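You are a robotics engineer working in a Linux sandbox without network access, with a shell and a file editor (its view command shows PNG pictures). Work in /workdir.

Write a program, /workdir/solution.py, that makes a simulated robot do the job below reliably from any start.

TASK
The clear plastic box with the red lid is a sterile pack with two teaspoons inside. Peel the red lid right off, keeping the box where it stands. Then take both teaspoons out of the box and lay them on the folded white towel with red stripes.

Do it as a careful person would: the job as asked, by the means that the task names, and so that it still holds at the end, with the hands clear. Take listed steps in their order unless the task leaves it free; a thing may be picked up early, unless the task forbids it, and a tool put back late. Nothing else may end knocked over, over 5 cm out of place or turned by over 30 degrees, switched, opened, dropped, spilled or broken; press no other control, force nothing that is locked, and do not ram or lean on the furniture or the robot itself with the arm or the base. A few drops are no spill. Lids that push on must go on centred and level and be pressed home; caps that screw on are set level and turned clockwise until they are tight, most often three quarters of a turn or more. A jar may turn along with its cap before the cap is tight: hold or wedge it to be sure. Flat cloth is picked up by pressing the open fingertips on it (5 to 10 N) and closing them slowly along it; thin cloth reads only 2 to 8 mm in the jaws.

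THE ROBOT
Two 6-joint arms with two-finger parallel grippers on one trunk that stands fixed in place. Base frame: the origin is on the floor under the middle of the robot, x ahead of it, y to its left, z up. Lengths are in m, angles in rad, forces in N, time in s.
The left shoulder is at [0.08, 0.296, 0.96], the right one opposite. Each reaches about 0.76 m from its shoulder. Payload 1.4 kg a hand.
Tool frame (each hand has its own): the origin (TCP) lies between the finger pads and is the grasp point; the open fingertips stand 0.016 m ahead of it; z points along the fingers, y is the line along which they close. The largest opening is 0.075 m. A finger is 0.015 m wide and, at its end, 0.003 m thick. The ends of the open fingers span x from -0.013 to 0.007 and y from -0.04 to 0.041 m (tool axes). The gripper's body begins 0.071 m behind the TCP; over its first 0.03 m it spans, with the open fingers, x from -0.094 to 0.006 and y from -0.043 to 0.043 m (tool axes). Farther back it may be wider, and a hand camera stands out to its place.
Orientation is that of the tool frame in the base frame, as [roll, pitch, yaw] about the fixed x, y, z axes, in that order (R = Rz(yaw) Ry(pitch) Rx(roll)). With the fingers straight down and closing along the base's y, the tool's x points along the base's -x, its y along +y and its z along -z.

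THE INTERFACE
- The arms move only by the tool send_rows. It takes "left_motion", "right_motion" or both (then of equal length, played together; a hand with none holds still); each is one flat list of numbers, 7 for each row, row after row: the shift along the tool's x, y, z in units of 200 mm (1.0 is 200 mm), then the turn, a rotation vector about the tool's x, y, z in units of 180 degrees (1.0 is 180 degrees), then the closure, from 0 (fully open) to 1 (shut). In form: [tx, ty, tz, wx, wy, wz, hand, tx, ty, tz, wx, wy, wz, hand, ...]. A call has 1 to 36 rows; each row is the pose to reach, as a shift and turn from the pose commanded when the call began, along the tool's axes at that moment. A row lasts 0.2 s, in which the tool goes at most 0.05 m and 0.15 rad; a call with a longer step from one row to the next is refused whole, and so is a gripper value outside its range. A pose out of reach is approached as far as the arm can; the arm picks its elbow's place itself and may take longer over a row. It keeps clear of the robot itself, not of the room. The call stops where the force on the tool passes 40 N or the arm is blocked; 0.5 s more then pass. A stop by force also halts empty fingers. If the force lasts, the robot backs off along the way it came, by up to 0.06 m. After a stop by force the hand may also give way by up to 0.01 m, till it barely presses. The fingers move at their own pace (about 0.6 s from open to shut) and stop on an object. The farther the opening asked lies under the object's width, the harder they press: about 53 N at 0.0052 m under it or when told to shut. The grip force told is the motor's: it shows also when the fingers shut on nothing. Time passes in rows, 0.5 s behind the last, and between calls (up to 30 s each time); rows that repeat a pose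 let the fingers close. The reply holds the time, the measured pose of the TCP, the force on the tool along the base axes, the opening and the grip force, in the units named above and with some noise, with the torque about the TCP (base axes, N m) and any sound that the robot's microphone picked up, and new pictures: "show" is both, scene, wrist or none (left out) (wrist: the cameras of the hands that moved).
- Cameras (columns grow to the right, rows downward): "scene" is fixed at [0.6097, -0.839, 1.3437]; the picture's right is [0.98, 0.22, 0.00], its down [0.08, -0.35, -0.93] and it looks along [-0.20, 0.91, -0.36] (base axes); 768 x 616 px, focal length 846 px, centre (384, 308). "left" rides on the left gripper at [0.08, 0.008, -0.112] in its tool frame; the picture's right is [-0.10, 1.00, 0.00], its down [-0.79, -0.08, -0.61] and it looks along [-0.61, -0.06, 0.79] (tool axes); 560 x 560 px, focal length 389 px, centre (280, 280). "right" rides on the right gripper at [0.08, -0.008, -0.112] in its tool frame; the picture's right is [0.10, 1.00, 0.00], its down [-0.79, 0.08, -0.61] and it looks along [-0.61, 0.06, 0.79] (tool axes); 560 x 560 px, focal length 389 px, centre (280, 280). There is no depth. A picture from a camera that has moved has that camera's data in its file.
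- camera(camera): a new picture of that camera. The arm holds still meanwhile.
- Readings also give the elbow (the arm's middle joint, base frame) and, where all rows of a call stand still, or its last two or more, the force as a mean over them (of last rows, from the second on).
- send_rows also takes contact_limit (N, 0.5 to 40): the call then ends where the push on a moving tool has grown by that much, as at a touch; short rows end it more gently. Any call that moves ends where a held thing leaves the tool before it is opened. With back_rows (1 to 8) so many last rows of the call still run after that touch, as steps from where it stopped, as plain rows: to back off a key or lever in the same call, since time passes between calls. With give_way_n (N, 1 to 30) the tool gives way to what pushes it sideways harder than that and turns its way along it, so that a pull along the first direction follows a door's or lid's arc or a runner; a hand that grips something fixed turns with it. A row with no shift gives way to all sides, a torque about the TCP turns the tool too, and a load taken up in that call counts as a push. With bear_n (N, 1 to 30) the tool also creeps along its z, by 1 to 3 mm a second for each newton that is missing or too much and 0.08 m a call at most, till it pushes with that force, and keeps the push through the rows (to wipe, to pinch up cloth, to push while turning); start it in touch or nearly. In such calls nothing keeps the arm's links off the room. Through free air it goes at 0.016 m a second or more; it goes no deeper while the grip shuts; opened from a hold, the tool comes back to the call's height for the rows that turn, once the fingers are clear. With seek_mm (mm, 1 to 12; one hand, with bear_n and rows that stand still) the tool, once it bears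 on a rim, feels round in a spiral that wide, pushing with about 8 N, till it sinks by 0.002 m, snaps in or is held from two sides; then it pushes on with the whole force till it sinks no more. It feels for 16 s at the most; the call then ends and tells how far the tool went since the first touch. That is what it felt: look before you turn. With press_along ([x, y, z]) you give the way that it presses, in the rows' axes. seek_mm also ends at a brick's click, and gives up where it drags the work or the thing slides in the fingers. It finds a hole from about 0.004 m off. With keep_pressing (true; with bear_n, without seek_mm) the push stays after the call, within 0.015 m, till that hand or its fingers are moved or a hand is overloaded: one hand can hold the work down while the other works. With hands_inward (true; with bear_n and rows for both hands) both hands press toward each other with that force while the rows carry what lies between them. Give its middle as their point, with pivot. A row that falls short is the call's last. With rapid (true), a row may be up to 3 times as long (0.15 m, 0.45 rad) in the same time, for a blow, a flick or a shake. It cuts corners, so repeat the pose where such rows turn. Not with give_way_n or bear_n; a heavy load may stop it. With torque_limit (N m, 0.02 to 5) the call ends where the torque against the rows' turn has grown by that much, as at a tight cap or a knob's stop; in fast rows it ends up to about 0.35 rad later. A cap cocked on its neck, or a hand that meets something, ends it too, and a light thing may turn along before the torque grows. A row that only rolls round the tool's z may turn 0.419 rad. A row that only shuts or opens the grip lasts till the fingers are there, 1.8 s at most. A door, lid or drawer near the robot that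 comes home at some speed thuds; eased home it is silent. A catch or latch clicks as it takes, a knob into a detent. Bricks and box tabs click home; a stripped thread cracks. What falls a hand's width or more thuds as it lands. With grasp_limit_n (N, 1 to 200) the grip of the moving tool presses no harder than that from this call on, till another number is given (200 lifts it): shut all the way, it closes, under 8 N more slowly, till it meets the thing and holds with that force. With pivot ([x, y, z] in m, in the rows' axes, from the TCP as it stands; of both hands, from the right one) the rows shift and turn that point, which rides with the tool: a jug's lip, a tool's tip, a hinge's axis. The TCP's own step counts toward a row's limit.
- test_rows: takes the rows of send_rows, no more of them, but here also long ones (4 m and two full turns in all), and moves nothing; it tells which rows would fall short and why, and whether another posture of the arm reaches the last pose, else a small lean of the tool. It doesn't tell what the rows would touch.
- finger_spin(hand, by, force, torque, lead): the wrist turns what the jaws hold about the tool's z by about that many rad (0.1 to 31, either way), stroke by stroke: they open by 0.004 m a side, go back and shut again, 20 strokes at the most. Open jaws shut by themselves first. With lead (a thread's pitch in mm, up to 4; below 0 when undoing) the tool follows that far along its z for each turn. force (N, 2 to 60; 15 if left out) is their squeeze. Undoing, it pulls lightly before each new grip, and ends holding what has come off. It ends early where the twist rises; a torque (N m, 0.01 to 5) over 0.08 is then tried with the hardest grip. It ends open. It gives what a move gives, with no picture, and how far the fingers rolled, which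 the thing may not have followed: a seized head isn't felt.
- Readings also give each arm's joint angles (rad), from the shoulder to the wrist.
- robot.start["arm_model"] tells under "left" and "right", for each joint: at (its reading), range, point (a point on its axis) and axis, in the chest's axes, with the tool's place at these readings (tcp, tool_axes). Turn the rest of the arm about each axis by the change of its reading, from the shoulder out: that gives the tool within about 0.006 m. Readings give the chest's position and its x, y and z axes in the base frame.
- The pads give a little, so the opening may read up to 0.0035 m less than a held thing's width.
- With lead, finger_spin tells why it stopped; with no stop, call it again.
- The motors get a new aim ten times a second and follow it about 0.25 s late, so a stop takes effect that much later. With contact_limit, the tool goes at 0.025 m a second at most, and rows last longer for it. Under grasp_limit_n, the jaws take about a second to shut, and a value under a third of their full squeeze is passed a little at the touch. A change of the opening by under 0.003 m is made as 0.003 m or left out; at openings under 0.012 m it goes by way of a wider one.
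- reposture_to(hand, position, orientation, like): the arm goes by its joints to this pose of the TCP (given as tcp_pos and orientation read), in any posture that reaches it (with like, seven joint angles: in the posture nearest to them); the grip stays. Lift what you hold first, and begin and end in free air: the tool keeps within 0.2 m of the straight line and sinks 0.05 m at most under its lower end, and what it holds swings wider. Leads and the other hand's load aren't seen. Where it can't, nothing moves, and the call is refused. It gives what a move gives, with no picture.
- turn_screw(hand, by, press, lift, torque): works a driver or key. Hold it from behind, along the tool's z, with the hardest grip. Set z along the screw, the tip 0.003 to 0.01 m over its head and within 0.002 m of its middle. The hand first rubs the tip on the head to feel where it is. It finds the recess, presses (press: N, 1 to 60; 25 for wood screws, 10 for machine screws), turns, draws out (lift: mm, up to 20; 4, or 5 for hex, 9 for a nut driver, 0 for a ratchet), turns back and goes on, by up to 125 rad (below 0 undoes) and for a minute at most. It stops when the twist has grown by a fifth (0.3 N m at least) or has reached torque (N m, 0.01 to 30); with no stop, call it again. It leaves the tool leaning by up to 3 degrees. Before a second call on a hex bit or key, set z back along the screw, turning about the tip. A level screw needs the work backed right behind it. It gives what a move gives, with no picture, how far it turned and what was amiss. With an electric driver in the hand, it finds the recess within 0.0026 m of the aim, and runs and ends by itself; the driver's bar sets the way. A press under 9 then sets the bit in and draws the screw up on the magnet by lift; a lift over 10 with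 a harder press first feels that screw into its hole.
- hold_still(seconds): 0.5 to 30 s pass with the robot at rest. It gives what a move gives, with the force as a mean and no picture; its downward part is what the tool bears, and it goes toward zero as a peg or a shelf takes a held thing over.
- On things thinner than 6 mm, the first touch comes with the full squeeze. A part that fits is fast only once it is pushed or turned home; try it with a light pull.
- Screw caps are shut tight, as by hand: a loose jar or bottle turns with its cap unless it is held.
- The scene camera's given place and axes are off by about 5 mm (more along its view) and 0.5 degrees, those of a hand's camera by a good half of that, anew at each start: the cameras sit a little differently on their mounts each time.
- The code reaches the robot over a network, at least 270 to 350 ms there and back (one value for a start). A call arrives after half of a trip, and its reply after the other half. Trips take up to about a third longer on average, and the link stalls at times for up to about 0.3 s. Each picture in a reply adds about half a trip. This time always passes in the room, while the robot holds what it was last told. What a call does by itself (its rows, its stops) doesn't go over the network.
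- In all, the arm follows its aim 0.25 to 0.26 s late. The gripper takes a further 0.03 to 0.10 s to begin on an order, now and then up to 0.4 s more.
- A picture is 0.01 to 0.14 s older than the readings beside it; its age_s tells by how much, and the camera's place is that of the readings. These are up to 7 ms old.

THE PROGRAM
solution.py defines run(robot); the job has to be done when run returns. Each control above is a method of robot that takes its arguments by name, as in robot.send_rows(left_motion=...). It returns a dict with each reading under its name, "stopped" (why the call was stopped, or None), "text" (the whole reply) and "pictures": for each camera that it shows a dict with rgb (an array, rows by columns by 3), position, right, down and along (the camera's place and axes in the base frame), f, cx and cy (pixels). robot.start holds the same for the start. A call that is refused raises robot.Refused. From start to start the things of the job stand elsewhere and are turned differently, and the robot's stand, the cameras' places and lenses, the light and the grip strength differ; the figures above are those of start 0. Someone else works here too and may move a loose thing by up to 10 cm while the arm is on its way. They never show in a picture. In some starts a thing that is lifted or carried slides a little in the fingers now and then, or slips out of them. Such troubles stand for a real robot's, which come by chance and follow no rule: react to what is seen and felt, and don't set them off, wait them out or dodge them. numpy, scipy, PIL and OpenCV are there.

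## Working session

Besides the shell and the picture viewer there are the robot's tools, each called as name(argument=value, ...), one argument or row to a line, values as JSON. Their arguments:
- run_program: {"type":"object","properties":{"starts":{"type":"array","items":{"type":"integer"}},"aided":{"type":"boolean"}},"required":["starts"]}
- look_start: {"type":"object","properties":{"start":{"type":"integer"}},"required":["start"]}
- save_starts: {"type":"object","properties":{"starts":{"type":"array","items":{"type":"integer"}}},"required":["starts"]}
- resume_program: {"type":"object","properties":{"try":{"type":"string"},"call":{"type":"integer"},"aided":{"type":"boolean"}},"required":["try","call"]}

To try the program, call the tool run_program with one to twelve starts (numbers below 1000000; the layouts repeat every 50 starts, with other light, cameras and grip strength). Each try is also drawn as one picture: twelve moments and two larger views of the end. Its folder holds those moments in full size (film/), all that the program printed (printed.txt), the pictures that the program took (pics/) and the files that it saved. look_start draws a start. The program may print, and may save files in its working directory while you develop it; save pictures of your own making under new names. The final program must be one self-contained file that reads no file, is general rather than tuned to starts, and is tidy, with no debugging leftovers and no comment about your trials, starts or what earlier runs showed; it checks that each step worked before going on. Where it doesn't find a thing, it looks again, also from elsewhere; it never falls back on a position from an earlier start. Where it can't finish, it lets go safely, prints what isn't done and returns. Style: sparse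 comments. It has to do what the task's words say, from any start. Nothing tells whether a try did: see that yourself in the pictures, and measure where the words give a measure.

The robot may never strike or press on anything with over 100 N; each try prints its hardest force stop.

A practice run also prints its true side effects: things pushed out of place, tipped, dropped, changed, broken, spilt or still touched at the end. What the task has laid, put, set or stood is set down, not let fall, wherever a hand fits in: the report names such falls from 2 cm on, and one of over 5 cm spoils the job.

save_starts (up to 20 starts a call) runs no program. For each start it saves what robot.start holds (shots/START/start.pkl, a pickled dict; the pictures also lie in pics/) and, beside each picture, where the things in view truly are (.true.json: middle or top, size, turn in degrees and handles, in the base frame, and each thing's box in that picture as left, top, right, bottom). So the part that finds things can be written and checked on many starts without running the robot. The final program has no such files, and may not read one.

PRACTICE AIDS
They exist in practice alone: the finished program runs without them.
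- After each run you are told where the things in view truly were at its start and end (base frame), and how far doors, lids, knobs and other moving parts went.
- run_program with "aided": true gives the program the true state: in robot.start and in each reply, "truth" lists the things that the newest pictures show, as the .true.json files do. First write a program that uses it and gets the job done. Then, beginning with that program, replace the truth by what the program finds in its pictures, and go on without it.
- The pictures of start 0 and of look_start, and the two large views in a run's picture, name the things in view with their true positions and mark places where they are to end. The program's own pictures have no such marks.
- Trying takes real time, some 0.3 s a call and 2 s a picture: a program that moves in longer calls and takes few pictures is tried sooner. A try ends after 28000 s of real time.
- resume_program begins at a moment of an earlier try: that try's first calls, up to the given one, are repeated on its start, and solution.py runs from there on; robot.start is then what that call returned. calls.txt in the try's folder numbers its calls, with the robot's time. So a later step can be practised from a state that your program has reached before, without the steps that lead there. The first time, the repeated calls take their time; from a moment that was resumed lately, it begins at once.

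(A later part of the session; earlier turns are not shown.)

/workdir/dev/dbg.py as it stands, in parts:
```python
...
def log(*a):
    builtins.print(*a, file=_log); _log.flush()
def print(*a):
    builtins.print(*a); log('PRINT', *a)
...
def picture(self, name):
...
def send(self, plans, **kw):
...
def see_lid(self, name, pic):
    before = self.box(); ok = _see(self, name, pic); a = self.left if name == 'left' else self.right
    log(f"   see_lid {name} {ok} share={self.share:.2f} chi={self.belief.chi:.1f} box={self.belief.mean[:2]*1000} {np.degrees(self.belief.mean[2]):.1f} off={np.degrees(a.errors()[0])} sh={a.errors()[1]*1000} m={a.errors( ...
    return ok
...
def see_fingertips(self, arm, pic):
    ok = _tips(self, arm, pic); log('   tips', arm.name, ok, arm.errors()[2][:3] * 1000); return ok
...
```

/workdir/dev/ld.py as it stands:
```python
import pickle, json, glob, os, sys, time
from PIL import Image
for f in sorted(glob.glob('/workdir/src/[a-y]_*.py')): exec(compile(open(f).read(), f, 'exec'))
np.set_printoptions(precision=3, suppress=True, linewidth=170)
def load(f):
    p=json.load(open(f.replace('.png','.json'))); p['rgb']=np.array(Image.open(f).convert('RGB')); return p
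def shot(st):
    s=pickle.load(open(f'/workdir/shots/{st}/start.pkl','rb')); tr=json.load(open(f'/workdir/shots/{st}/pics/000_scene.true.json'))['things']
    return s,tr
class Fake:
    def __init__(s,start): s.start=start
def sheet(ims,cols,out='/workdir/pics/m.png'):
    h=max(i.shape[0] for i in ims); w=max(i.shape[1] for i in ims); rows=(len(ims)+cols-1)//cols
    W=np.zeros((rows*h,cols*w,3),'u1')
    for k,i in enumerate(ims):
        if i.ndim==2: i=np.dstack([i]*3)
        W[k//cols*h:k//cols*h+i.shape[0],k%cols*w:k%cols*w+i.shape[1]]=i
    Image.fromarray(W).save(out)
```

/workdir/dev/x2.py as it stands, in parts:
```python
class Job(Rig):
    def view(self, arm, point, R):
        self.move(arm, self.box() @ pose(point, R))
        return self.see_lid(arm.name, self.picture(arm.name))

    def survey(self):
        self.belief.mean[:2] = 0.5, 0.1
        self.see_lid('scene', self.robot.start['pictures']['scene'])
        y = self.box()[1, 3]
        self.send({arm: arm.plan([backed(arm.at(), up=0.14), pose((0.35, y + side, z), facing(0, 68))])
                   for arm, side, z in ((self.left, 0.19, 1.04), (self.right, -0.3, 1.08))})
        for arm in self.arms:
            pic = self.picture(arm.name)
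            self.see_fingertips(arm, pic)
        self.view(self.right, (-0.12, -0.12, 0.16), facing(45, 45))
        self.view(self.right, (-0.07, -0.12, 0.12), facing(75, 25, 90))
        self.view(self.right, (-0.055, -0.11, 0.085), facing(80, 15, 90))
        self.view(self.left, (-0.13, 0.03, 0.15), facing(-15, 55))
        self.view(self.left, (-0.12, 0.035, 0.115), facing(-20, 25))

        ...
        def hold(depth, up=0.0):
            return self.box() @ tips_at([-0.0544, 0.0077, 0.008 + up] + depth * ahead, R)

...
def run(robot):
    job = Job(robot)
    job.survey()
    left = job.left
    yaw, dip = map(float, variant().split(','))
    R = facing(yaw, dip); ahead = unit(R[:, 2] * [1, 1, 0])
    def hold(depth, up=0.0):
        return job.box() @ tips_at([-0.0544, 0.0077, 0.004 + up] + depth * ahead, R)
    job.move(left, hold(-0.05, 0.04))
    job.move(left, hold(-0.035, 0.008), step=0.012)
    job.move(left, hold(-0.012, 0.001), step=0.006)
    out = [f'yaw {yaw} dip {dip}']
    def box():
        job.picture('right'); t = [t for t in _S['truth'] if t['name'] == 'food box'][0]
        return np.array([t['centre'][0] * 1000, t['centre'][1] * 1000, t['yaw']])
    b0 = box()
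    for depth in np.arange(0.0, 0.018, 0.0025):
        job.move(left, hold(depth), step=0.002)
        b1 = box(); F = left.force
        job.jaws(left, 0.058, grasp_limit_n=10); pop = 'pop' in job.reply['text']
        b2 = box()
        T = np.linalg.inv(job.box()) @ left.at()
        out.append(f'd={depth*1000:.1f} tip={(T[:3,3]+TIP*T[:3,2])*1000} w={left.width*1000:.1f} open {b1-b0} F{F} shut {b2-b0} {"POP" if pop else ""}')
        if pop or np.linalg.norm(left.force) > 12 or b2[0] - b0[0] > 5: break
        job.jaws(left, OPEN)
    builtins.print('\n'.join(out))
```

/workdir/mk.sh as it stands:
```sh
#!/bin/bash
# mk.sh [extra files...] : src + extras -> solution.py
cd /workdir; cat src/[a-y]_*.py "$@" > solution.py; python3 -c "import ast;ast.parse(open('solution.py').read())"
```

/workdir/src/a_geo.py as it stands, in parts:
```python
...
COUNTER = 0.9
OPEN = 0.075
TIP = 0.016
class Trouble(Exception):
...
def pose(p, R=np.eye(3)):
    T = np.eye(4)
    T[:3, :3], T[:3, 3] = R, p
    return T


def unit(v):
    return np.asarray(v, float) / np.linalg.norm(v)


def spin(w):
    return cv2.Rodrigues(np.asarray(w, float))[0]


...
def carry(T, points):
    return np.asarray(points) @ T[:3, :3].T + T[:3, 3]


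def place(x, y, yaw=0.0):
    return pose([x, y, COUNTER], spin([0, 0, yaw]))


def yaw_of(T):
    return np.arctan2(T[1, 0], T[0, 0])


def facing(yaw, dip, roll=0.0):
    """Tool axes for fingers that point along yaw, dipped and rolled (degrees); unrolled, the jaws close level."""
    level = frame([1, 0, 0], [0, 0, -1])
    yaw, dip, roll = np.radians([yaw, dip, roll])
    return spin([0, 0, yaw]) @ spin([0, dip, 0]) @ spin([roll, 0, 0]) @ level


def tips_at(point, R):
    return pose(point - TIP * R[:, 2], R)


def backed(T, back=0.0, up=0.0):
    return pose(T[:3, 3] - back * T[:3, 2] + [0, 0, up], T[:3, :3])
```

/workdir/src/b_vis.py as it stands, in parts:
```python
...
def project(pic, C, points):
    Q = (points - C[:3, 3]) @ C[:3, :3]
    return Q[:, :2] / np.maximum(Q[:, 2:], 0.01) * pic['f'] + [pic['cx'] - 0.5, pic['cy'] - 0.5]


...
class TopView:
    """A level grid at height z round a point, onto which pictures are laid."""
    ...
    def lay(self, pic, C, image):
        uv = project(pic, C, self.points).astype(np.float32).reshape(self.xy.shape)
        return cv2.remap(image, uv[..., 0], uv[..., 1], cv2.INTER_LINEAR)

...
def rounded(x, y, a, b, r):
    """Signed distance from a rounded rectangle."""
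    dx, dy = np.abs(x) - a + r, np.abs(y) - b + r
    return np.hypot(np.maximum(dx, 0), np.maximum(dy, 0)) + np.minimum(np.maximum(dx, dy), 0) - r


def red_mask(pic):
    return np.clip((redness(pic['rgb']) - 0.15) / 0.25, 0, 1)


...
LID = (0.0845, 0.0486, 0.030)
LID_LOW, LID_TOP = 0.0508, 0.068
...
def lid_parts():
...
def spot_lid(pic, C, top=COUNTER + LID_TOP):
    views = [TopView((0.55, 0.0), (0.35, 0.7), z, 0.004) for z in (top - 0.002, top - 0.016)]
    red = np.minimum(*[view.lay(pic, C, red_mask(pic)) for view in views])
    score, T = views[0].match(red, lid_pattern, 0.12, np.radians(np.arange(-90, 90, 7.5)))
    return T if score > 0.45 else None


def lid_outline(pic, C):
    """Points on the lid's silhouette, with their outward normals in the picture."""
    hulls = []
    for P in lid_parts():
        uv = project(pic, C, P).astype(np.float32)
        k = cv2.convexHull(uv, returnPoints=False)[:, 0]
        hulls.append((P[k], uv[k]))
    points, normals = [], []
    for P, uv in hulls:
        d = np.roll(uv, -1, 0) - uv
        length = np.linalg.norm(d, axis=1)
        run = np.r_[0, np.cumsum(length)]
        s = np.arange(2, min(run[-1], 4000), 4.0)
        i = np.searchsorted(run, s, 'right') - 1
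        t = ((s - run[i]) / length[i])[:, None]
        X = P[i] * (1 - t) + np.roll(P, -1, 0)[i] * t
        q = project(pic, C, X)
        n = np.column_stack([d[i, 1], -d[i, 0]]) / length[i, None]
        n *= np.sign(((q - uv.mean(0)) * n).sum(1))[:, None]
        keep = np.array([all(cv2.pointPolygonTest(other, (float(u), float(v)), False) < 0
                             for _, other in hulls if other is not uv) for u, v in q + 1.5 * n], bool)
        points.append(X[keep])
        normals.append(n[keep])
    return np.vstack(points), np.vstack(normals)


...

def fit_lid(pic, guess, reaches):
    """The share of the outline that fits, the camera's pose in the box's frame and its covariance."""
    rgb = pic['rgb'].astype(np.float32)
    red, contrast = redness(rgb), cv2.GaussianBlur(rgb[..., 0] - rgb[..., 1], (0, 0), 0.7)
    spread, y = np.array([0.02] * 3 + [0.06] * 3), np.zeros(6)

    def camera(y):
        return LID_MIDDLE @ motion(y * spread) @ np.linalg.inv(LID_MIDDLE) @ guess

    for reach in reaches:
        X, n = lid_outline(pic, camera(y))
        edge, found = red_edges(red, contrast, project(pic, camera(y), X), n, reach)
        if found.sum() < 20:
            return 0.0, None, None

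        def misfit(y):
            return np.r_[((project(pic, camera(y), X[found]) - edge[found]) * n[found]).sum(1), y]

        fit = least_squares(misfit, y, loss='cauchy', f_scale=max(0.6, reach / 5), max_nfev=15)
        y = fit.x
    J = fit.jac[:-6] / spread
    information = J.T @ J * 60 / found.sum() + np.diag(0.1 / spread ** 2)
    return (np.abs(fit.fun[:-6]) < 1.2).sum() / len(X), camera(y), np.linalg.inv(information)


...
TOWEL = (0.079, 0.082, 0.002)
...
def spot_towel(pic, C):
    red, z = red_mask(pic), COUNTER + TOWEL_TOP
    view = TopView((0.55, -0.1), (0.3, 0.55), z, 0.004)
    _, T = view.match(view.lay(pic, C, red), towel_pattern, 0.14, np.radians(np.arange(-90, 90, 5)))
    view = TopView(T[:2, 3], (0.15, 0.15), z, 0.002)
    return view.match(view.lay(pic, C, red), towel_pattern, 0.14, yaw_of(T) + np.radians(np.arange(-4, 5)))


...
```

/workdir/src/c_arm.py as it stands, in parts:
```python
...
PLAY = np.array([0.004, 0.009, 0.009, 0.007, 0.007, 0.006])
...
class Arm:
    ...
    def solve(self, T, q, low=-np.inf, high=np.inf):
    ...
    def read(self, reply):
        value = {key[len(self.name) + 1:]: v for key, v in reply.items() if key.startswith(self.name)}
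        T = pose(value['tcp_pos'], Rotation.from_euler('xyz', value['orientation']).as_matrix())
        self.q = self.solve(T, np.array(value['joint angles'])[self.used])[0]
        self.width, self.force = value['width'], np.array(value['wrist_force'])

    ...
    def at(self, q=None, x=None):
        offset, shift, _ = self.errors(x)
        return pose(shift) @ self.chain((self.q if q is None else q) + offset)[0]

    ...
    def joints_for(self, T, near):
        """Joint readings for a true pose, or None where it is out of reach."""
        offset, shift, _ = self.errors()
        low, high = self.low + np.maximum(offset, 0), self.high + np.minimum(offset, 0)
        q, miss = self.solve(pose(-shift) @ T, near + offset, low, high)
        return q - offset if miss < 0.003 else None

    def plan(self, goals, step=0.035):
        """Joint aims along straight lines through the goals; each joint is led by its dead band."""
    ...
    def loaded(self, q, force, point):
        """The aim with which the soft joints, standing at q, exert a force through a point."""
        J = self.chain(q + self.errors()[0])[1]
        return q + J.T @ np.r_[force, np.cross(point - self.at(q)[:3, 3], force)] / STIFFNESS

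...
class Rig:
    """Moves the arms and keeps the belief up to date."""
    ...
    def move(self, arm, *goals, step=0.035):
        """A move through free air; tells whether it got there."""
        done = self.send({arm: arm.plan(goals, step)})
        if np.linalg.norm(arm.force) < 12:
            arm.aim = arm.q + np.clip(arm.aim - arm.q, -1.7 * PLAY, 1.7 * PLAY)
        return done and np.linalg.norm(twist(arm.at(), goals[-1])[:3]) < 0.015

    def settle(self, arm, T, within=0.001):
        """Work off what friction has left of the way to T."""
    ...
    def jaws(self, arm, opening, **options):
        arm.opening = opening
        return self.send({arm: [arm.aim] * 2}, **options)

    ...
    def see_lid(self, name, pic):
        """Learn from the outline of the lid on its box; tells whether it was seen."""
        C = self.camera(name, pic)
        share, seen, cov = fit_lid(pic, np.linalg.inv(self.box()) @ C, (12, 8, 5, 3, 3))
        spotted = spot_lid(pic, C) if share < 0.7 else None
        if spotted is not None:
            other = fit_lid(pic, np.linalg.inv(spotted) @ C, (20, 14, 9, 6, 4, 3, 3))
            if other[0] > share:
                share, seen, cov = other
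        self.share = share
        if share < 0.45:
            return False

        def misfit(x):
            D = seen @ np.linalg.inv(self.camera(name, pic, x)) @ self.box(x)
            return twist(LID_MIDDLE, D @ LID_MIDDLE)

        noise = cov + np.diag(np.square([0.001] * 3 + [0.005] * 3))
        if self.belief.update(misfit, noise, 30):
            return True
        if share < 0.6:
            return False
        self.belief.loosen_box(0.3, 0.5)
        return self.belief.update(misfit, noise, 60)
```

```bash
cd /workdir; cat > dev/v3.py <<'E'
exec(open('/workdir/dev/ld.py').read())
ims=[]
for run in sys.argv[1:]:
    st=pickle.load(open(f'runs/{run}/state.pkl','rb'))
    for p in [p for p in st['pics'] if p['name']=='right' and p['why']=='view'][:2]:
        pic=p['pic']; im=pic['rgb'].copy(); C=np.linalg.inv(p['box'])@p['C']
        sh,seen,cov=fit_lid(pic,C,(12,8,5,3,3)); sp=spot_lid(pic,p['C']); print(sh,None if sp is None else (sp[:2,3],yaw_of(sp)))
        for K,c in ((C,(0,255,0)),(seen,(0,0,255))):
            if K is not None:
                for u,v in project(pic,K,lid_outline(pic,K)[0]): cv2.circle(im,(int(u),int(v)),1,c,-1)
        ims+=[im[:400],(red_mask(pic)*255).astype('u1')[:400]]
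sheet(ims,4)
E
python3 dev/v3.py 020_start5 020_start105
```

```text
0.0 (array([0.488, 0.196]), np.float64(1.1780972450961724))
0.0 (array([0.484, 0.18 ]), np.float64(1.1780972450961724))
0.0 (array([0.488, 0.192]), np.float64(1.0471975511965976))
0.0 (array([0.488, 0.18 ]), np.float64(1.0471975511965976))
```

View /workdir/pics/m.png

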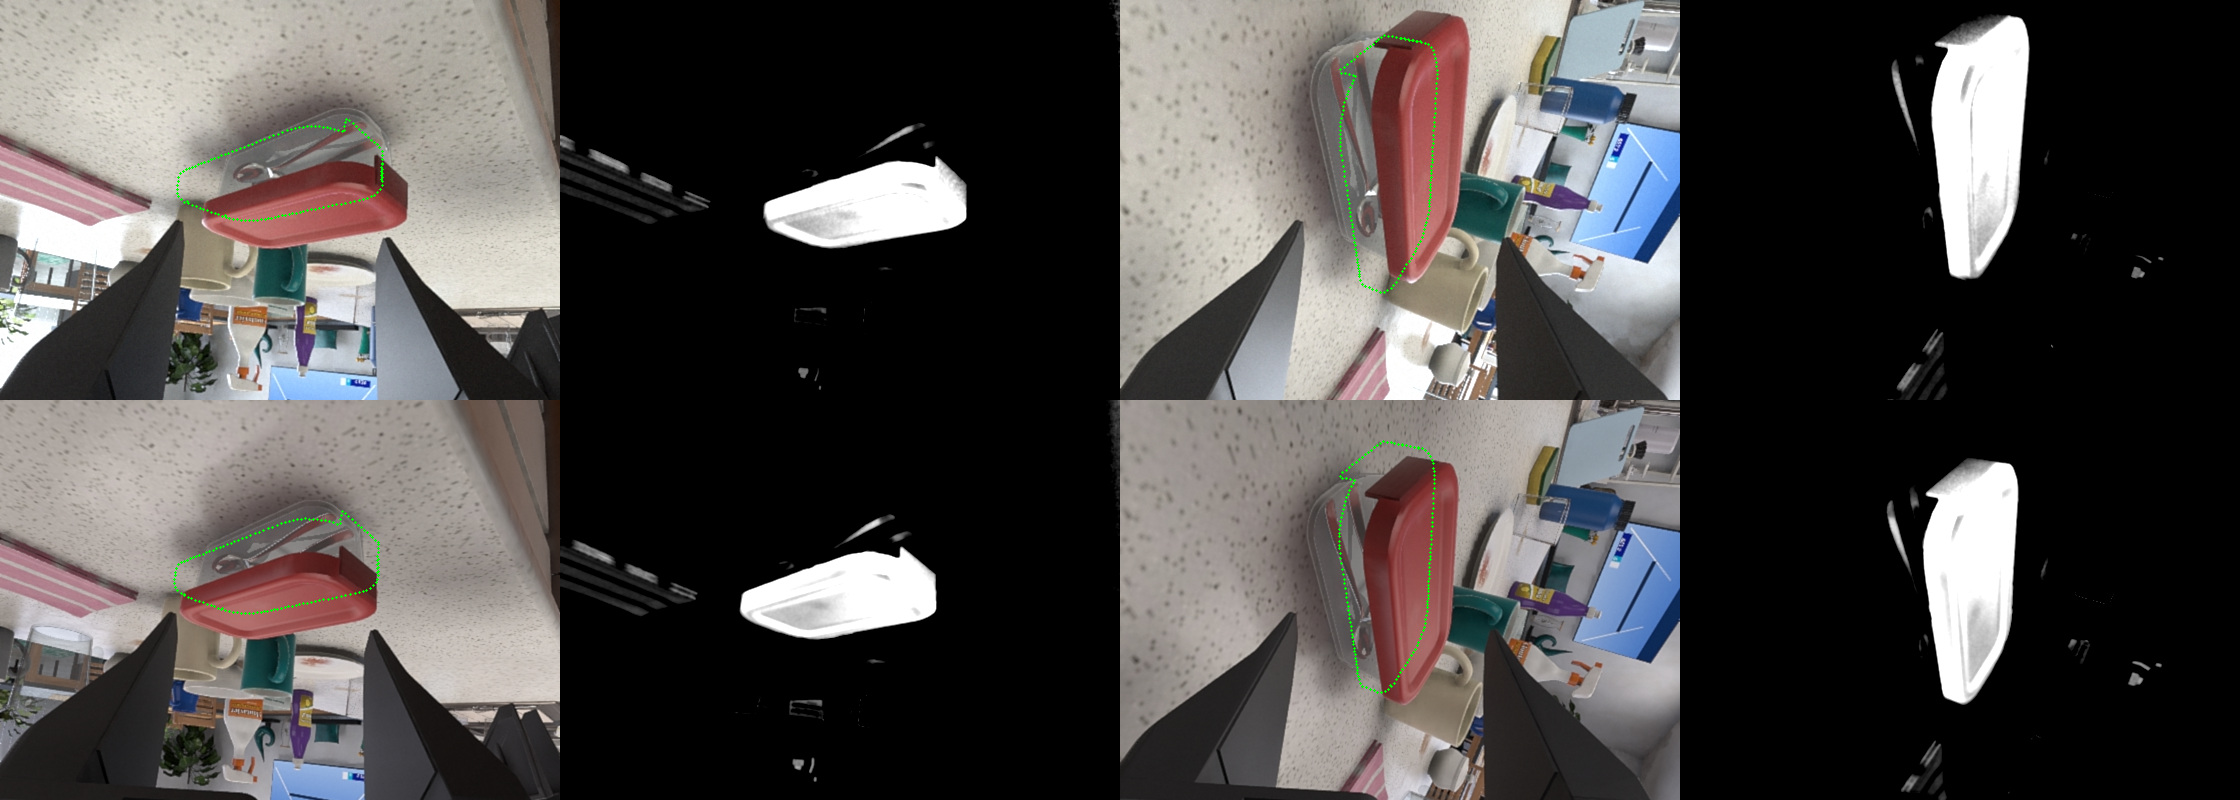

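```bash
cd /workdir; python3 - <<'E'
p='src/b_vis.py'; s=open(p).read()
s=s.replace('''def lid_outline(pic, C):''','''def aim_at_lid(pic, C):
    """Turn the camera till the lid's expected silhouette covers the red patch that is most like it."""
    uv = project(pic, C, lid_parts()[0])
    corner, size = uv.min(0) - 16, np.ptp(uv, axis=0) + 32
    if size.max() > 1000:
        return C
    shape = np.zeros((size[::-1] / 2).astype(int), np.float32)
    cv2.fillConvexPoly(shape, cv2.convexHull(((uv - corner) / 2).astype(np.int32)), 1)
    ring = cv2.dilate(shape, np.ones((13, 13))) - shape
    red = cv2.resize(red_mask(pic), None, fx=0.5, fy=0.5, interpolation=cv2.INTER_AREA)
    score = cv2.filter2D(red, -1, shape / shape.sum() - ring / ring.sum(), borderType=cv2.BORDER_CONSTANT)
    expected, found = (unit([u - pic['cx'], v - pic['cy'], pic['f']])
                       for u, v in (corner + size / 2, 2 * np.array(cv2.minMaxLoc(score)[3])))
    return C @ pose([0, 0, 0], spin(np.cross(found, expected)))


def lid_outline(pic, C):''')
s=s.replace("def fit_lid(pic, guess, reaches):","def fit_lid(pic, guess):").replace("    for reach in reaches:","    for reach in (16, 11, 7, 4, 3, 3):")
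open(p,'w').write(s)
p='src/c_arm.py'; s=open(p).read()
a=s.index("        share, seen, cov = fit_lid(pic, np.linalg.inv(self.box())"); b=s.index("        self.share = share")
s=s[:a]+'''        share, seen, cov = fit_lid(pic, aim_at_lid(pic, np.linalg.inv(self.box()) @ C))
        spotted = spot_lid(pic, C) if share < 0.75 else None
        if spotted is not None:
            fits = [fit_lid(pic, aim_at_lid(pic, np.linalg.inv(place(*spotted[:2, 3], yaw)) @ C))
                    for yaw in (yaw_of(spotted), 0.0)]
            share, seen, cov = max([(share, seen, cov)] + [f for f in fits if f[0] > 0.75], key=lambda f: f[0])
'''+s[b:]
s=s.replace("if share < 0.6:\n            return False","if share < 0.75:\n            return False")
s=s.replace('''        low, high = self.low + np.maximum(offset, 0), self.high + np.minimum(offset, 0)
        q, miss = self.solve(pose(-shift) @ T, near + offset, low, high)''','''        q, miss = self.solve(pose(-shift) @ T, near + offset, self.low + offset, self.high + offset)''')
open(p,'w').write(s)
p='dev/x2.py'; s=open(p).read()
s=s.replace("(-0.12, -0.12, 0.16), facing(45, 45)","(-0.10, -0.11, 0.17), facing(40, 55)")
s=s.replace("    job.move(left, hold(-0.05, 0.04))\n","    job.move(left, hold(-0.045, 0.04))\n")
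open(p,'w').write(s)
E
python3 dev/t9.py | cut -c1-46 | awk '{printf "%s | ", $0; if (NR%4==0) print ""}'; python3 - <<'E'
exec(open('/workdir/dev/ld.py').read())
for run in ('020_start5','020_start105','019_start3'):
    st=pickle.load(open(f'runs/{run}/state.pkl','rb'))
    print([round(fit_lid(p['pic'],aim_at_lid(p['pic'],np.linalg.inv(p['box'])@p['C']))[0],2) for p in st['pics'] if p['why'] in ('view','pinch_lid')])
s,tr=shot(0); g=Rig(Fake(s)); a=g.right
for bx,by in [(0.5,0.08),(0.55,0.18)]: print(a.joints_for(place(bx,by)@pose((-0.10,-0.11,0.17),facing(40,55)),np.array([0.5,0.3,1.2,0.9,1.4,0])))
E
echo "-22.5,3 -27,3 -18,3 -22.5,8" > dev/variant.txt; ./mk.sh dev/x2.py dev/dbg.py
```

```text
0 True 0.95 chi 1.7 [ 7.428 -3.392] -0.2 towel | 1 True 1.00 chi 1.4 [4.462 3.499] -0.3 towel 0 | 2 True 0.97 chi 2.4 [-2.745 -1.316] 0.7 towel  | 3 True 0.96 chi 2.5 [-2.854  1.226] -0.1 towel | 
4 True 0.97 chi 0.5 [-6.304 -1.033] -0.2 towel | 5 True 1.00 chi 0.4 [ 7.437 -8.708] 0.2 towel  | 6 True 0.96 chi 2.1 [ 5.767 -0.033] -0.1 towel | 7 True 0.99 chi 1.0 [-0.363 -9.252] 0.8 towel  | 
8 True 0.99 chi 0.6 [7.842 2.597] 0.1 towel 0. | 9 True 0.97 chi 2.8 [0.258 1.272] -0.5 towel 0 | 10 True 0.96 chi 1.2 [-5.606  6.043] -0.6 towe | 11 True 0.94 chi 0.9 [  5.742 -12.45 ] 0.3 tow | 
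12 True 0.98 chi 0.6 [-10.318  -3.177] 0.1 tow | 13 True 0.95 chi 0.7 [4.687 8.863] -0.2 towel  | 14 True 0.98 chi 0.8 [2.132 6.019] 0.1 towel 0 | 15 True 1.00 chi 0.7 [-1.177 -2.444] 0.1 towel | 
16 True 0.99 chi 1.3 [-2.035 -0.855] 0.5 towel | 17 True 0.95 chi 0.6 [7.025 3.736] -0.8 towel  | 18 True 0.95 chi 1.2 [2.705 9.854] -0.0 towel  | 19 True 0.95 chi 1.1 [10.779  5.019] -0.2 towe | 
20 True 0.97 chi 2.1 [ 1.096 -1.194] 0.1 towel | 21 True 1.00 chi 1.9 [-0.78  -4.011] 0.8 towel | 22 True 0.96 chi 2.0 [ 6.072 -7.127] -0.5 towe | 23 True 0.95 chi 1.9 [ 0.015 -9.292] 0.8 towel | 
24 True 0.98 chi 2.1 [-1.224  5.139] 0.1 towel | 25 True 0.99 chi 1.8 [ 5.044 -4.791] 0.5 towel | 26 True 0.91 chi 2.2 [ 5.05  -4.334] 0.3 towel | 27 True 0.99 chi 2.8 [0.645 7.566] -0.2 towel  | 
28 True 0.96 chi 1.3 [-2.413 -0.273] 0.0 towel | 29 True 0.98 chi 0.8 [4.727 4.886] -0.4 towel  | [np.float64(0.98), np.float64(0.83), np.float64(0.8), np.float64(0.96), np.float64(0.94)]
[np.float64(0.99), np.float64(0.95), np.float64(0.9)]
[np.float64(0.89), np.float64(0.87), np.float64(0.82), np.float64(0.96), np.float64(0.93), np.float64(0.79), np.float64(0.76)]
[ 0.667  0.279  1.215  1.036  1.553 -0.025]
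None
```

```bash
cd /workdir; sed -i 's/(-0.10, -0.11, 0.17), facing(40, 55)/(-0.12, -0.12, 0.16), facing(42, 48)/' dev/x2.py; echo "-22.5,3 -28,3 -17,3 -22.5,8" > dev/variant.txt; ./mk.sh dev/x2.py dev/dbg.py
```

```text
(no output)
```

run_program(
  starts=[1,51,101,151],
  aided=true,
)

```text
start 1: the program ran to its end; ended at 54 s after 41 calls; force stops 0; side effects: food box is still touched; food box/cap is still touched; picture: runs/021_start1/film.png
truly, at the start (base frame, m): food box middle [0.55, 0.13, 0.93], turned 0.0 degrees; teaspoon middle [0.55, 0.142, 0.912], turned 1.0 degrees; folded tea towel middle [0.49, -0.191, 0.908], turned -176.0 degrees; teaspoon middle [0.55, 0.118, 0.911], turned 1.0 degrees; lid middle [0.55, 0.13, 0.959], turned 0.0 degrees; cutlery drawer middle [0.623, 0.406, 0.726], slid to 0.0 (shut 0.0, open 0.42); crockery cupboard door middle [0.427, -0.182, 0.475], turned to 0.0 degrees (shut 0.0, open 100.0)
truly, at the end (base frame, m): food box middle [0.556, 0.13, 0.93], turned 1.0 degrees; teaspoon middle [0.555, 0.142, 0.911], turned 2.0 degrees; folded tea towel middle [0.49, -0.191, 0.908], turned -176.0 degrees; teaspoon middle [0.556, 0.117, 0.911], turned 3.0 degrees; lid middle [0.556, 0.13, 0.959], turned 1.0 degrees; mug middle [0.73, 0.19, 0.947], turned 160.0 degrees; mug middle [0.72, 0.315, 0.947], turned -150.0 degrees; dish cloth middle [0.835, -0.035, 0.906], its own corners [[0.742, -0.178, 0.903], [0.748, -0.178, 0.909], [0.78, 0.122, 0.909], [0.777, 0.121, 0.903]], 52% lying open; side plate middle [0.77, 0.485, 0.91], turned -90.0 degrees
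truly, parts that move: cutlery drawer slides from 0 (shut) to 420 (open) mm: 0 at the start, 0 to 0 on the way, 0 at the end; crockery cupboard door turns from 0 (shut) to 100 (open) degrees: 0 at the start, 0 to 0 on the way, 0 at the end
yaw -22.5 dip 8.0
d=0.0 tip=[-52.8   7.    5.9] w=64.8 open [0. 0. 0.] F[-2.7  1.7  2.3] shut [ 2.  1. -1.] 
d=2.5 tip=[-50.5   5.3   5.8] w=67.2 open [ 2.  1. -1.] F[-3.4  1.1  1.5] shut [ 1.  1. -1.] 
d=5.0 tip=[-48.7   5.1   5.9] w=68.2 open [ 1.  1. -1.] F[-3.9  1.3  3.9] shut [1. 1. 0.] 
d=7.5 tip=[-46.2   2.9   5.8] w=68.8 open [3. 1. 0.] F[-2.7  1.5  1.4] shut [4. 0. 1.] 
d=10.0 tip=[-43.    3.7   5.9] w=69.4 open [5. 0. 1.] F[-3.5  0.2  2.4] shut [6. 0. 1.]

start 51: the program ran to its end; ended at 37 s after 26 calls; force stops 0; side effects: food box is still touched; picture: runs/021_start51/film.png
truly, at the start (base frame, m): food box middle [0.55, 0.13, 0.93], turned 0.0 degrees; teaspoon middle [0.55, 0.142, 0.912], turned 1.0 degrees; folded tea towel middle [0.49, -0.191, 0.908], turned -176.0 degrees; teaspoon middle [0.55, 0.118, 0.911], turned 1.0 degrees; lid middle [0.55, 0.13, 0.959], turned 0.0 degrees; cutlery drawer middle [0.623, 0.406, 0.726], slid to 0.0 (shut 0.0, open 0.42); crockery cupboard door middle [0.427, -0.182, 0.475], turned to 0.0 degrees (shut 0.0, open 100.0)
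truly, at the end (base frame, m): food box middle [0.563, 0.132, 0.93], turned 7.0 degrees; teaspoon middle [0.561, 0.145, 0.911], turned 8.0 degrees; folded tea towel middle [0.49, -0.191, 0.908], turned -176.0 degrees; teaspoon middle [0.564, 0.12, 0.911], turned 8.0 degrees; lid middle [0.563, 0.132, 0.959], turned 7.0 degrees; mug middle [0.73, 0.19, 0.947], turned 160.0 degrees; mug middle [0.72, 0.315, 0.947], turned -150.0 degrees; dish cloth middle [0.835, -0.035, 0.906], its own corners [[0.742, -0.178, 0.903], [0.748, -0.178, 0.909], [0.78, 0.122, 0.909], [0.777, 0.121, 0.903]], 52% lying open; side plate middle [0.77, 0.485, 0.91], turned -90.0 degrees
truly, parts that move: cutlery drawer slides from 0 (shut) to 420 (open) mm: 0 at the start, 0 to 0 on the way, 0 at the end; crockery cupboard door turns from 0 (shut) to 100 (open) degrees: 0 at the start, 0 to 0 on the way, 0 at the end
yaw -17.0 dip 3.0
d=0.0 tip=[-52.9   5.9   6.1] w=62.4 open [0. 0. 0.] F[-1.8 -0.1  1.8] shut [4. 2. 5.] 
d=2.5 tip=[-51.2   5.3   6.5] w=56.9 open [4. 2. 5.] F[-1.5  1.3  0.9] shut [13.  2.  7.]

start 101: the program ran to its end; ended at 41 s after 31 calls; force stops 0; side effects: food box is still touched; picture: runs/021_start101/film.png
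truly, at the start (base frame, m): food box middle [0.55, 0.13, 0.93], turned 0.0 degrees; teaspoon middle [0.55, 0.142, 0.912], turned 1.0 degrees; folded tea towel middle [0.49, -0.191, 0.908], turned -176.0 degrees; teaspoon middle [0.55, 0.118, 0.911], turned 1.0 degrees; lid middle [0.55, 0.13, 0.959], turned 0.0 degrees; cutlery drawer middle [0.623, 0.406, 0.726], slid to 0.0 (shut 0.0, open 0.42); mug middle [0.72, 0.315, 0.947], turned -150.0 degrees; crockery cupboard door middle [0.427, -0.182, 0.475], turned to 0.0 degrees (shut 0.0, open 100.0)
truly, at the end (base frame, m): food box middle [0.556, 0.122, 0.93], turned -4.0 degrees; teaspoon middle [0.557, 0.134, 0.911], turned -4.0 degrees; folded tea towel middle [0.49, -0.191, 0.908], turned -176.0 degrees; teaspoon middle [0.555, 0.109, 0.911], turned -3.0 degrees; lid middle [0.556, 0.122, 0.959], turned -4.0 degrees; mug middle [0.73, 0.19, 0.947], turned 160.0 degrees; mug middle [0.72, 0.315, 0.947], turned -150.0 degrees; dish cloth middle [0.835, -0.035, 0.906], its own corners [[0.742, -0.178, 0.903], [0.748, -0.178, 0.909], [0.78, 0.122, 0.909], [0.777, 0.121, 0.903]], 52% lying open; side plate middle [0.77, 0.485, 0.91], turned -90.0 degrees
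truly, parts that move: cutlery drawer slides from 0 (shut) to 420 (open) mm: 0 at the start, 0 to 0 on the way, 0 at the end; crockery cupboard door turns from 0 (shut) to 100 (open) degrees: 0 at the start, 0 to 0 on the way, 0 at the end
yaw -28.0 dip 3.0
d=0.0 tip=[-53.    7.2   6. ] w=61.7 open [0. 0. 0.] F[-2.4  1.8  2.4] shut [ 3. -4. -5.] 
d=2.5 tip=[-50.8   5.6   6.2] w=62.0 open [ 3. -4. -5.] F[-1.6  1.4  0.3] shut [ 5. -5. -4.] 
d=5.0 tip=[-49.3   4.4   6. ] w=61.1 open [ 5. -5. -4.] F[-2.   0.   1.3] shut [ 6. -8. -4.]

start 151: the program ran to its end; ended at 68 s after 56 calls; force stops 0; side effects: food box is still touched; food box/cap is still touched; picture: runs/021_start151/film.png
truly, at the start (base frame, m): food box middle [0.55, 0.13, 0.93], turned 0.0 degrees; teaspoon middle [0.55, 0.142, 0.912], turned 1.0 degrees; folded tea towel middle [0.49, -0.191, 0.908], turned -176.0 degrees; teaspoon middle [0.55, 0.118, 0.911], turned 1.0 degrees; lid middle [0.55, 0.13, 0.959], turned 0.0 degrees; cutlery drawer middle [0.623, 0.406, 0.726], slid to 0.0 (shut 0.0, open 0.42); mug middle [0.72, 0.315, 0.947], turned -150.0 degrees; crockery cupboard door middle [0.427, -0.182, 0.475], turned to 0.0 degrees (shut 0.0, open 100.0)
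truly, at the end (base frame, m): food box middle [0.552, 0.131, 0.93], turned -1.0 degrees; teaspoon middle [0.553, 0.144, 0.911], turned 0.0 degrees; folded tea towel middle [0.49, -0.191, 0.908], turned -176.0 degrees; teaspoon middle [0.552, 0.118, 0.911], turned 0.0 degrees; lid middle [0.552, 0.131, 0.959], turned -1.0 degrees; mug middle [0.73, 0.19, 0.947], turned 160.0 degrees; mug middle [0.72, 0.315, 0.947], turned -150.0 degrees; dish cloth middle [0.835, -0.035, 0.906], its own corners [[0.742, -0.178, 0.903], [0.748, -0.178, 0.909], [0.78, 0.122, 0.909], [0.777, 0.121, 0.903]], 52% lying open; side plate middle [0.77, 0.485, 0.91], turned -90.0 degrees
truly, parts that move: cutlery drawer slides from 0 (shut) to 420 (open) mm: 0 at the start, 0 to 0 on the way, 0 at the end; crockery cupboard door turns from 0 (shut) to 100 (open) degrees: 0 at the start, 0 to 0 on the way, 0 at the end
yaw -22.5 dip 3.0
d=0.0 tip=[-54.1   5.3   5.8] w=64.4 open [0. 0. 0.] F[-2.7  0.7  1.1] shut [0. 0. 0.] 
d=2.5 tip=[-49.8   7.1   6.5] w=66.6 open [0. 0. 0.] F[-1.4  1.1  0. ] shut [ 1.  1. -1.] 
d=5.0 tip=[-48.8   3.7   5.7] w=67.8 open [ 1.  1. -1.] F[-2.7  0.3  1.6] shut [1. 1. 0.] 
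d=7.5 tip=[-46.    5.1   5.9] w=69.7 open [1. 1. 0.] F[-2.4  0.1  2. ] shut [ 2.  1. -1.] 
d=10.0 tip=[-44.2   3.5   6. ] w=71.1 open [ 2.  1. -1.] F[-1.4  1.   0.6] shut [ 2.  1. -1.] 
d=12.5 tip=[-42.1   1.9   6.1] w=73.6 open [ 2.  1. -1.] F[-2.6  1.1  2.4] shut [ 2.  1. -1.] 
d=15.0 tip=[-41.1   3.    5.8] w=73.6 open [ 2.  1. -1.] F[-5.3  0.8  1.4] shut [ 2.  1. -1.] 
d=17.5 tip=[-40.8   3.    5.5] w=73.4 open [ 2.  1. -1.] F[-10.6   2.6   5.2] shut [ 2.  1. -1.]
```

```bash
cd /workdir; cat > src/d_job.py <<'E'


# The job

class Job(Rig):
    def __init__(self, robot):
        super().__init__(robot)
        self.towel, self.lid = None, None
        self.ground = TopView((0.55, -0.2), (0.3, 0.6), COUNTER, 0.005)
        self.bare = np.zeros(self.ground.xy.shape[:2], bool)

    def first_reachable(self, arm, poses):
        for T in poses:
            if arm.joints_for(T, arm.q) is not None:
                return T
        raise Trouble(f'the {arm.name} arm cannot reach')

    def look_from(self, arm, base, point, yaw, dip, roll=0.0):
        self.move(arm, self.first_reachable(arm, (base @ pose(point, facing(yaw, dip - less, roll))
                                                  for less in range(0, 30, 4))))
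        return self.picture(arm.name)

    def see_counter(self, name, pic):
        self.bare |= bare_counter(self.ground, pic, self.camera(name, pic))

    def see_towel(self, name, pic):
        score, towel = spot_towel(pic, self.camera(name, pic))
        self.score = score
        if score > 0.25:
            self.towel = towel
        return score > 0.25

    def survey(self):
        left, right = self.arms
        self.belief.mean[:2] = 0.5, 0.1
        self.see_lid('scene', self.robot.start['pictures']['scene'])
        y = self.box()[1, 3]
        self.send({arm: arm.plan([backed(arm.at(), up=0.14), pose((0.35, y + side, z), facing(0, 68))])
                   for arm, side, z in ((left, 0.19, 1.04), (right, -0.3, 1.08))})
        for arm in self.arms:
            self.see_fingertips(arm, self.picture(arm.name))
        self.see_lid('right', self.look_from(right, self.box(), (-0.12, -0.12, 0.16), 42, 48))
        for side in (-0.25, -0.45):
            pic = self.look_from(right, pose(self.box()[:3, 3]), (-0.13, side, 0.19), 0, 66)
            self.see_counter('right', pic)
            if side == -0.25:
                self.see_towel('right', pic)
        self.see_lid('right', self.look_from(right, self.box(), (-0.07, -0.13, 0.12), 75, 25, 90))
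        self.see_lid('right', self.look_from(right, self.box(), (-0.055, -0.11, 0.085), 80, 15, 90))
        self.see_lid('left', self.look_from(left, self.box(), (-0.13, 0.03, 0.15), -15, 55))
        self.see_lid('left', self.look_from(left, self.box(), (-0.12, 0.035, 0.115), -20, 25))

    def hold_pose(self, dip, depth, up=0.0):
        """The box is wider than the jaws, so they take its near end aslant: by one long wall and the far bevel."""
        ahead = facing(-22.5, 0)[:, 2]
        return self.box() @ tips_at([-0.049, 0.0055, 0.005 + up] + depth * ahead, facing(-22.5, dip))

    def hold_box(self):
        left, depth = self.left, 0.0
        dip = next(d for d in range(4, 14) if all(left.joints_for(self.hold_pose(d, back), left.q) is not None
                                                  for back in (-0.01, 0)))
        self.dip = dip
        self.move(left, self.hold_pose(dip + 6, -0.045, 0.04))
        self.move(left, self.hold_pose(dip + 4, -0.035, 0.008), step=0.012)
        self.move(left, self.hold_pose(dip, -0.01, 0.001), step=0.006)
        for _ in range(4):
            self.move(left, self.hold_pose(dip, depth), step=0.003)
            self.jaws(left, 0.059, grasp_limit_n=10)
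            if left.width > 0.0668:
                break
            depth += min((0.069 - left.width) / 0.8, 0.006)
            self.jaws(left, OPEN)
        self.jaws(left, 0.059, grasp_limit_n=200)

    def pinch_lid(self):
        right = self.right
        self.see_lid('right', self.picture('right'))
        grip = tips_at([-0.045, -0.0425, 0.058], facing(80, 15, 90))
        right.opening = 0.045
        self.move(right, self.box() @ backed(grip, 0.03, 0.002))
        self.see_lid('right', self.picture('right'))
        self.move(right, self.box() @ grip, step=0.006)
        self.settle(right, self.box() @ grip, 0.002)
        self.jaws(right, 0.0)
        self.lid_in_hand = np.linalg.inv(right.at()) @ self.box() @ pose([0, 0, LID_LOW])

    def peel(self):
        """Pull the lid's corner up while the left hand bears down against it."""
        left, right = self.arms
        point = carry(self.box(), [-0.06, -0.045, 0.055])
        stand = {arm: arm.q for arm in self.arms}
        for pull in range(3, 14):
            plans = {right: list(np.linspace(right.aim, right.loaded(stand[right], [0, 0, pull], point), 3)[1:])}
            aim = left.loaded(stand[left], [0, 0, -pull - 1], point)
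            if np.abs(aim - stand[left]).max() < 0.18:
                plans[left] = list(np.linspace(left.aim, aim, 3)[1:])
            done = self.send(plans)
            rise = {arm: arm.at()[2, 3] - arm.at(stand[arm])[2, 3] for arm in self.arms}
            self.pull = pull
            if not done or left.width < 0.063 or rise[right] - max(rise[left], 0) > 0.016:
                break
        right.aim = right.q + np.clip(right.aim - right.q, -PLAY, PLAY)
        self.send({left: list(np.linspace(left.aim, stand[left], 3)[1:]),
                   right: right.plan([backed(right.at(stand[right]), up=0.035)], 0.008)})

    def lid_spot(self):
        """The nearest patch of bare counter on which the right hand can lay the lid."""
        right, xy = self.right, self.ground.xy
        free = self.bare.copy()
        for T, shape, margin in ((self.towel, TOWEL, 0.012), (self.box(), LID, 0.05)):
            local = (xy - T[:2, 3]) @ T[:2, :2]
            free &= rounded(local[..., 0], local[..., 1], *shape) > margin
        room = cv2.distanceTransform(free.astype(np.uint8), cv2.DIST_L2, 5) * self.ground.cell
        n = int(0.11 / self.ground.cell)
        X, Y = np.meshgrid(*[np.arange(-n, n + 1) * self.ground.cell] * 2)
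        options = []
        for yaw in np.radians(np.arange(-110, 1, 10)):
            x, y = np.cos(yaw) * X + np.sin(yaw) * Y, np.cos(yaw) * Y - np.sin(yaw) * X
            shape = (rounded(x, y, *LID) < 0) | (np.hypot(x + 0.05, y + 0.07) < 0.02)
            gap = cv2.erode(room, shape.astype(np.uint8), borderValue=0)[::2, ::2]
            for p, g in zip(xy[::2, ::2][gap > 0.005], gap[gap > 0.005]):
                options.append((np.linalg.norm(p - self.box()[:2, 3]) - 10 * min(g, 0.03), *p, yaw))
        for _, x, y, yaw in sorted(options)[:1500:3]:
            spot = place(x, y, yaw)
            if all(right.joints_for(T, right.q) is not None for T in self.lid_way(spot)):
                return spot
        raise Trouble('no free place for the lid')

    def lid_way(self, spot):
        """Poses of the hand: over the spot, with the lid's far edge down, with the fingers down, and drawn out."""
        level = spot @ np.linalg.inv(self.lid_in_hand)
        tips, ahead = carry(level, [0, 0, TIP]), unit(level[:3, 2] * [1, 1, 0])
        R = spin(np.cross([0, 0, 1], ahead) * np.radians(14)) @ level[:3, :3]
        return [backed(level, up=0.055)] + [tips_at(tips + [0, 0, up] - back * ahead, R)
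                                            for up, back in ((0.022, 0), (0.005, 0), (0.008, 0.03), (0.07, 0.05))]

    def lay_lid(self):
        right = self.right
        self.lid = self.lid_spot()
        over, edge, down, out, clear = self.lid_way(self.lid)
        aside = pose(self.box()[:3, 1] * -0.1) @ right.at()
        self.move(right, aside, over, step=0.025)
        self.move(right, edge, step=0.008)
        self.jaws(right, 0.0, grasp_limit_n=5)
        self.move(right, down, step=0.004)
        self.jaws(right, 0.026, grasp_limit_n=200)
        self.move(right, out, step=0.006)
        self.move(right, clear)

    def release_box(self):
        left = self.left
        self.jaws(left, OPEN)
        self.move(left, self.hold_pose(self.dip + 4, -0.035, 0.008), step=0.008)
        self.move(left, self.hold_pose(self.dip + 6, -0.045, 0.04), self.box() @ pose((-0.12, 0.03, 0.13), facing(-15, 35)))
E
cat >> src/b_vis.py <<'E'


# The counter

def bare_counter(view, pic, C):
    """Where the picture shows the counter's own pale colour."""
    rgb = cv2.medianBlur(view.lay(pic, C, pic['rgb']), 5).astype(np.float32) + 4
    light, tint = rgb.mean(2), np.log(rgb[..., ::2] / rgb[..., 1:2])
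    near = (light > 60) & (np.linalg.norm(view.xy - C[:2, 3], axis=2) < 0.45)
    if not near.any():
        return near
    pale = near & (light >= np.median(light[near]))
    return (light > 0.6 * np.median(light[pale])) & (np.abs(tint - np.median(tint[pale], 0)).max(2) < 0.07)
E
cat > dev/x3.py <<'E'


def run(robot):
    job = Job(robot); left, right = job.arms
    job.survey()
    log('towel', job.towel[:2, 3] * 1000, np.degrees(yaw_of(job.towel)), job.score)
    job.hold_box()
    w = left.width
    job.pinch_lid()
    job.peel()
    builtins.print('dip', job.dip, 'width', w, left.width, 'pull', job.pull)
    job.picture('right')
    job.release_box() if 0 else None
    job.lay_lid()
    job.picture('right')
    right.opening = OPEN
    job.move(right, backed(right.at(), up=0.05), pose((0.33, -0.38, 1.07), facing(30, 60)))
    job.picture('right')
    job.release_box()
    for p, yaw, dip in (((-0.06, 0.0, 0.15), 0, 65), ((0.0, 0.0, 0.13), 0, 62), ((0.04, 0.0, 0.11), 0, 60), ((0.0, 0.0, 0.075), 0, 60)):
        job.look_from(left, job.box(), p, yaw, dip)
    job.move(left, backed(left.at(), up=0.06))
    d = job.towel[:2, 3] - [0.06, 0.3]; yaw = np.arctan2(d[1], d[0])
    job.see_towel('left', job.look_from(left, place(*job.towel[:2, 3], yaw), (-0.06, 0, 0.13), 0, 60))
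    log('towel', job.towel[:2, 3] * 1000, np.degrees(yaw_of(job.towel)), job.score)
E
./mk.sh dev/x3.py dev/dbg.py
```

```text
(no output)
```

run_program(
  starts=[3,9],
  aided=true,
)

```text
start 3: the program crashed; ended at 87 s after 60 calls; force stops 0; side effects: none; picture: runs/022_start3/film.png
truly, at the start (base frame, m): food box middle [0.55, 0.13, 0.93], turned 0.0 degrees; teaspoon middle [0.55, 0.142, 0.912], turned 1.0 degrees; folded tea towel middle [0.472, -0.194, 0.908], turned -26.0 degrees; teaspoon middle [0.55, 0.118, 0.911], turned 1.0 degrees; lid middle [0.55, 0.13, 0.959], turned 0.0 degrees; teaspoon middle [0.562, 0.375, 0.719], turned 0.0 degrees; cutlery drawer middle [0.623, 0.406, 0.726], slid to 0.0 (shut 0.0, open 0.42); turner middle [0.67, 0.233, 0.718], turned 0.0 degrees; cutlery tray middle [0.64, 0.49, 0.733], turned -90.0 degrees; wooden spoon middle [0.67, 0.295, 0.716], turned 0.0 degrees; mug middle [0.72, 0.315, 0.947], turned -150.0 degrees; crockery cupboard door middle [0.427, -0.182, 0.475], turned to 0.0 degrees (shut 0.0, open 100.0)
truly, at the end (base frame, m): food box middle [0.564, 0.122, 0.93], turned 0.0 degrees; teaspoon middle [0.564, 0.135, 0.911], turned 1.0 degrees; folded tea towel middle [0.458, -0.202, 0.908], turned -23.0 degrees; teaspoon middle [0.564, 0.11, 0.911], turned 1.0 degrees; mug middle [0.73, 0.19, 0.947], turned 160.0 degrees; lid middle [0.629, -0.08, 0.918], turned -61.0 degrees; mug middle [0.72, 0.315, 0.947], turned -150.0 degrees; dish cloth middle [0.835, -0.035, 0.906], its own corners [[0.742, -0.178, 0.903], [0.748, -0.178, 0.909], [0.78, 0.122, 0.909], [0.777, 0.121, 0.903]], 52% lying open; cutlery drawer middle [0.623, 0.406, 0.726], slid to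 0.0 (shut 0.0, open 0.42); side plate middle [0.77, 0.485, 0.91], turned -90.0 degrees
truly, parts that move: cutlery drawer slides from 0 (shut) to 420 (open) mm: 0 at the start, 0 to 0 on the way, 0 at the end; crockery cupboard door turns from 0 (shut) to 100 (open) degrees: 0 at the start, 0 to 0 on the way, 0 at the end
dip 4 width 0.0677 0.0583 pull 11
   job.move(left, backed(left.at(), up=0.06))
    ~~~~~~~~^^^^^^^^^^^^^^^^^^^^^^^^^^^^^^^^^^
  File "solution.py", line 460, in move
    done = self.send({arm: arm.plan(goals, step)})
                           ~~~~~~~~^^^^^^^^^^^^^
  File "solution.py", line 402, in plan
    raise Trouble(f'a pose is out of reach of the {self.name} arm')
<run_path>.Trouble: a pose is out of reach of the left arm

Traceback (most recent call last):
  File "solution.py", line 785, in run
    pickle.dump(dict(states=_S['states'], pics=_S.get('pics'), start={k: v for k, v in robot.start.items() if k != 'pictures'}), open('state.pkl', 'wb'))
    ~~~~~~~~~~~^^^^^^^^^^^^^^^^^^^^^^^^^^^^^^^^^^^^^^^^^^^^^^^^^^^^^^^^^^^^^^^^^^^^^^^^^^^^^^^^^^^^^^^^^^^^^^^^^^^^^^^^^^^^^^^^^^^^^^^^^^^^^^^^^^^^^^^^^^
_pickle.PicklingError: Can't pickle <class '<run_path>.TopView'>: import of module '<run_path>' failed

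start 9: the program crashed; ended at 100 s after 67 calls; force stops 0; side effects: none; picture: runs/022_start9/film.png
truly, at the start (base frame, m): food box middle [0.5, 0.18, 0.93], turned 0.0 degrees; teaspoon middle [0.5, 0.192, 0.912], turned 1.0 degrees; folded tea towel middle [0.462, -0.094, 0.908], turned 136.0 degrees; teaspoon middle [0.5, 0.168, 0.911], turned 1.0 degrees; lid middle [0.5, 0.18, 0.959], turned 0.0 degrees; cutlery drawer middle [0.573, 0.456, 0.726], slid to 0.0 (shut 0.0, open 0.42); mug middle [0.67, 0.365, 0.947], turned -150.0 degrees; mug middle [0.68, 0.24, 0.947], turned 160.0 degrees
truly, at the end (base frame, m): food box middle [0.507, 0.149, 0.93], turned 4.0 degrees; teaspoon middle [0.506, 0.162, 0.912], turned 4.0 degrees; folded tea towel middle [0.451, -0.097, 0.908], turned 139.0 degrees; teaspoon middle [0.508, 0.136, 0.911], turned 5.0 degrees; lid middle [0.644, -0.029, 0.918], turned -87.0 degrees; dish cloth middle [0.785, 0.015, 0.906], its own corners [[0.692, -0.128, 0.903], [0.698, -0.128, 0.909], [0.73, 0.172, 0.909], [0.727, 0.171, 0.903]], 52% lying open; mug middle [0.68, 0.24, 0.947], turned 160.0 degrees
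truly, parts that move: cutlery drawer slides from 0 (shut) to 420 (open) mm: 0 at the start, 0 to 0 on the way, 0 at the end; kettle switch turns from 0 (shut) to 14 (open) degrees: 0 at the start, 0 to 0 on the way, 0 at the end
dip 5 width 0.0699 0.0586 pull 13
Traceback (most recent call last):
  File "solution.py", line 785, in run
    pickle.dump(dict(states=_S['states'], pics=_S.get('pics'), start={k: v for k, v in robot.start.items() if k != 'pictures'}), open('state.pkl', 'wb'))
    ~~~~~~~~~~~^^^^^^^^^^^^^^^^^^^^^^^^^^^^^^^^^^^^^^^^^^^^^^^^^^^^^^^^^^^^^^^^^^^^^^^^^^^^^^^^^^^^^^^^^^^^^^^^^^^^^^^^^^^^^^^^^^^^^^^^^^^^^^^^^^^^^^^^^^
_pickle.PicklingError: Can't pickle <class '<run_path>.TopView'>: import of module '<run_path>' failed
```

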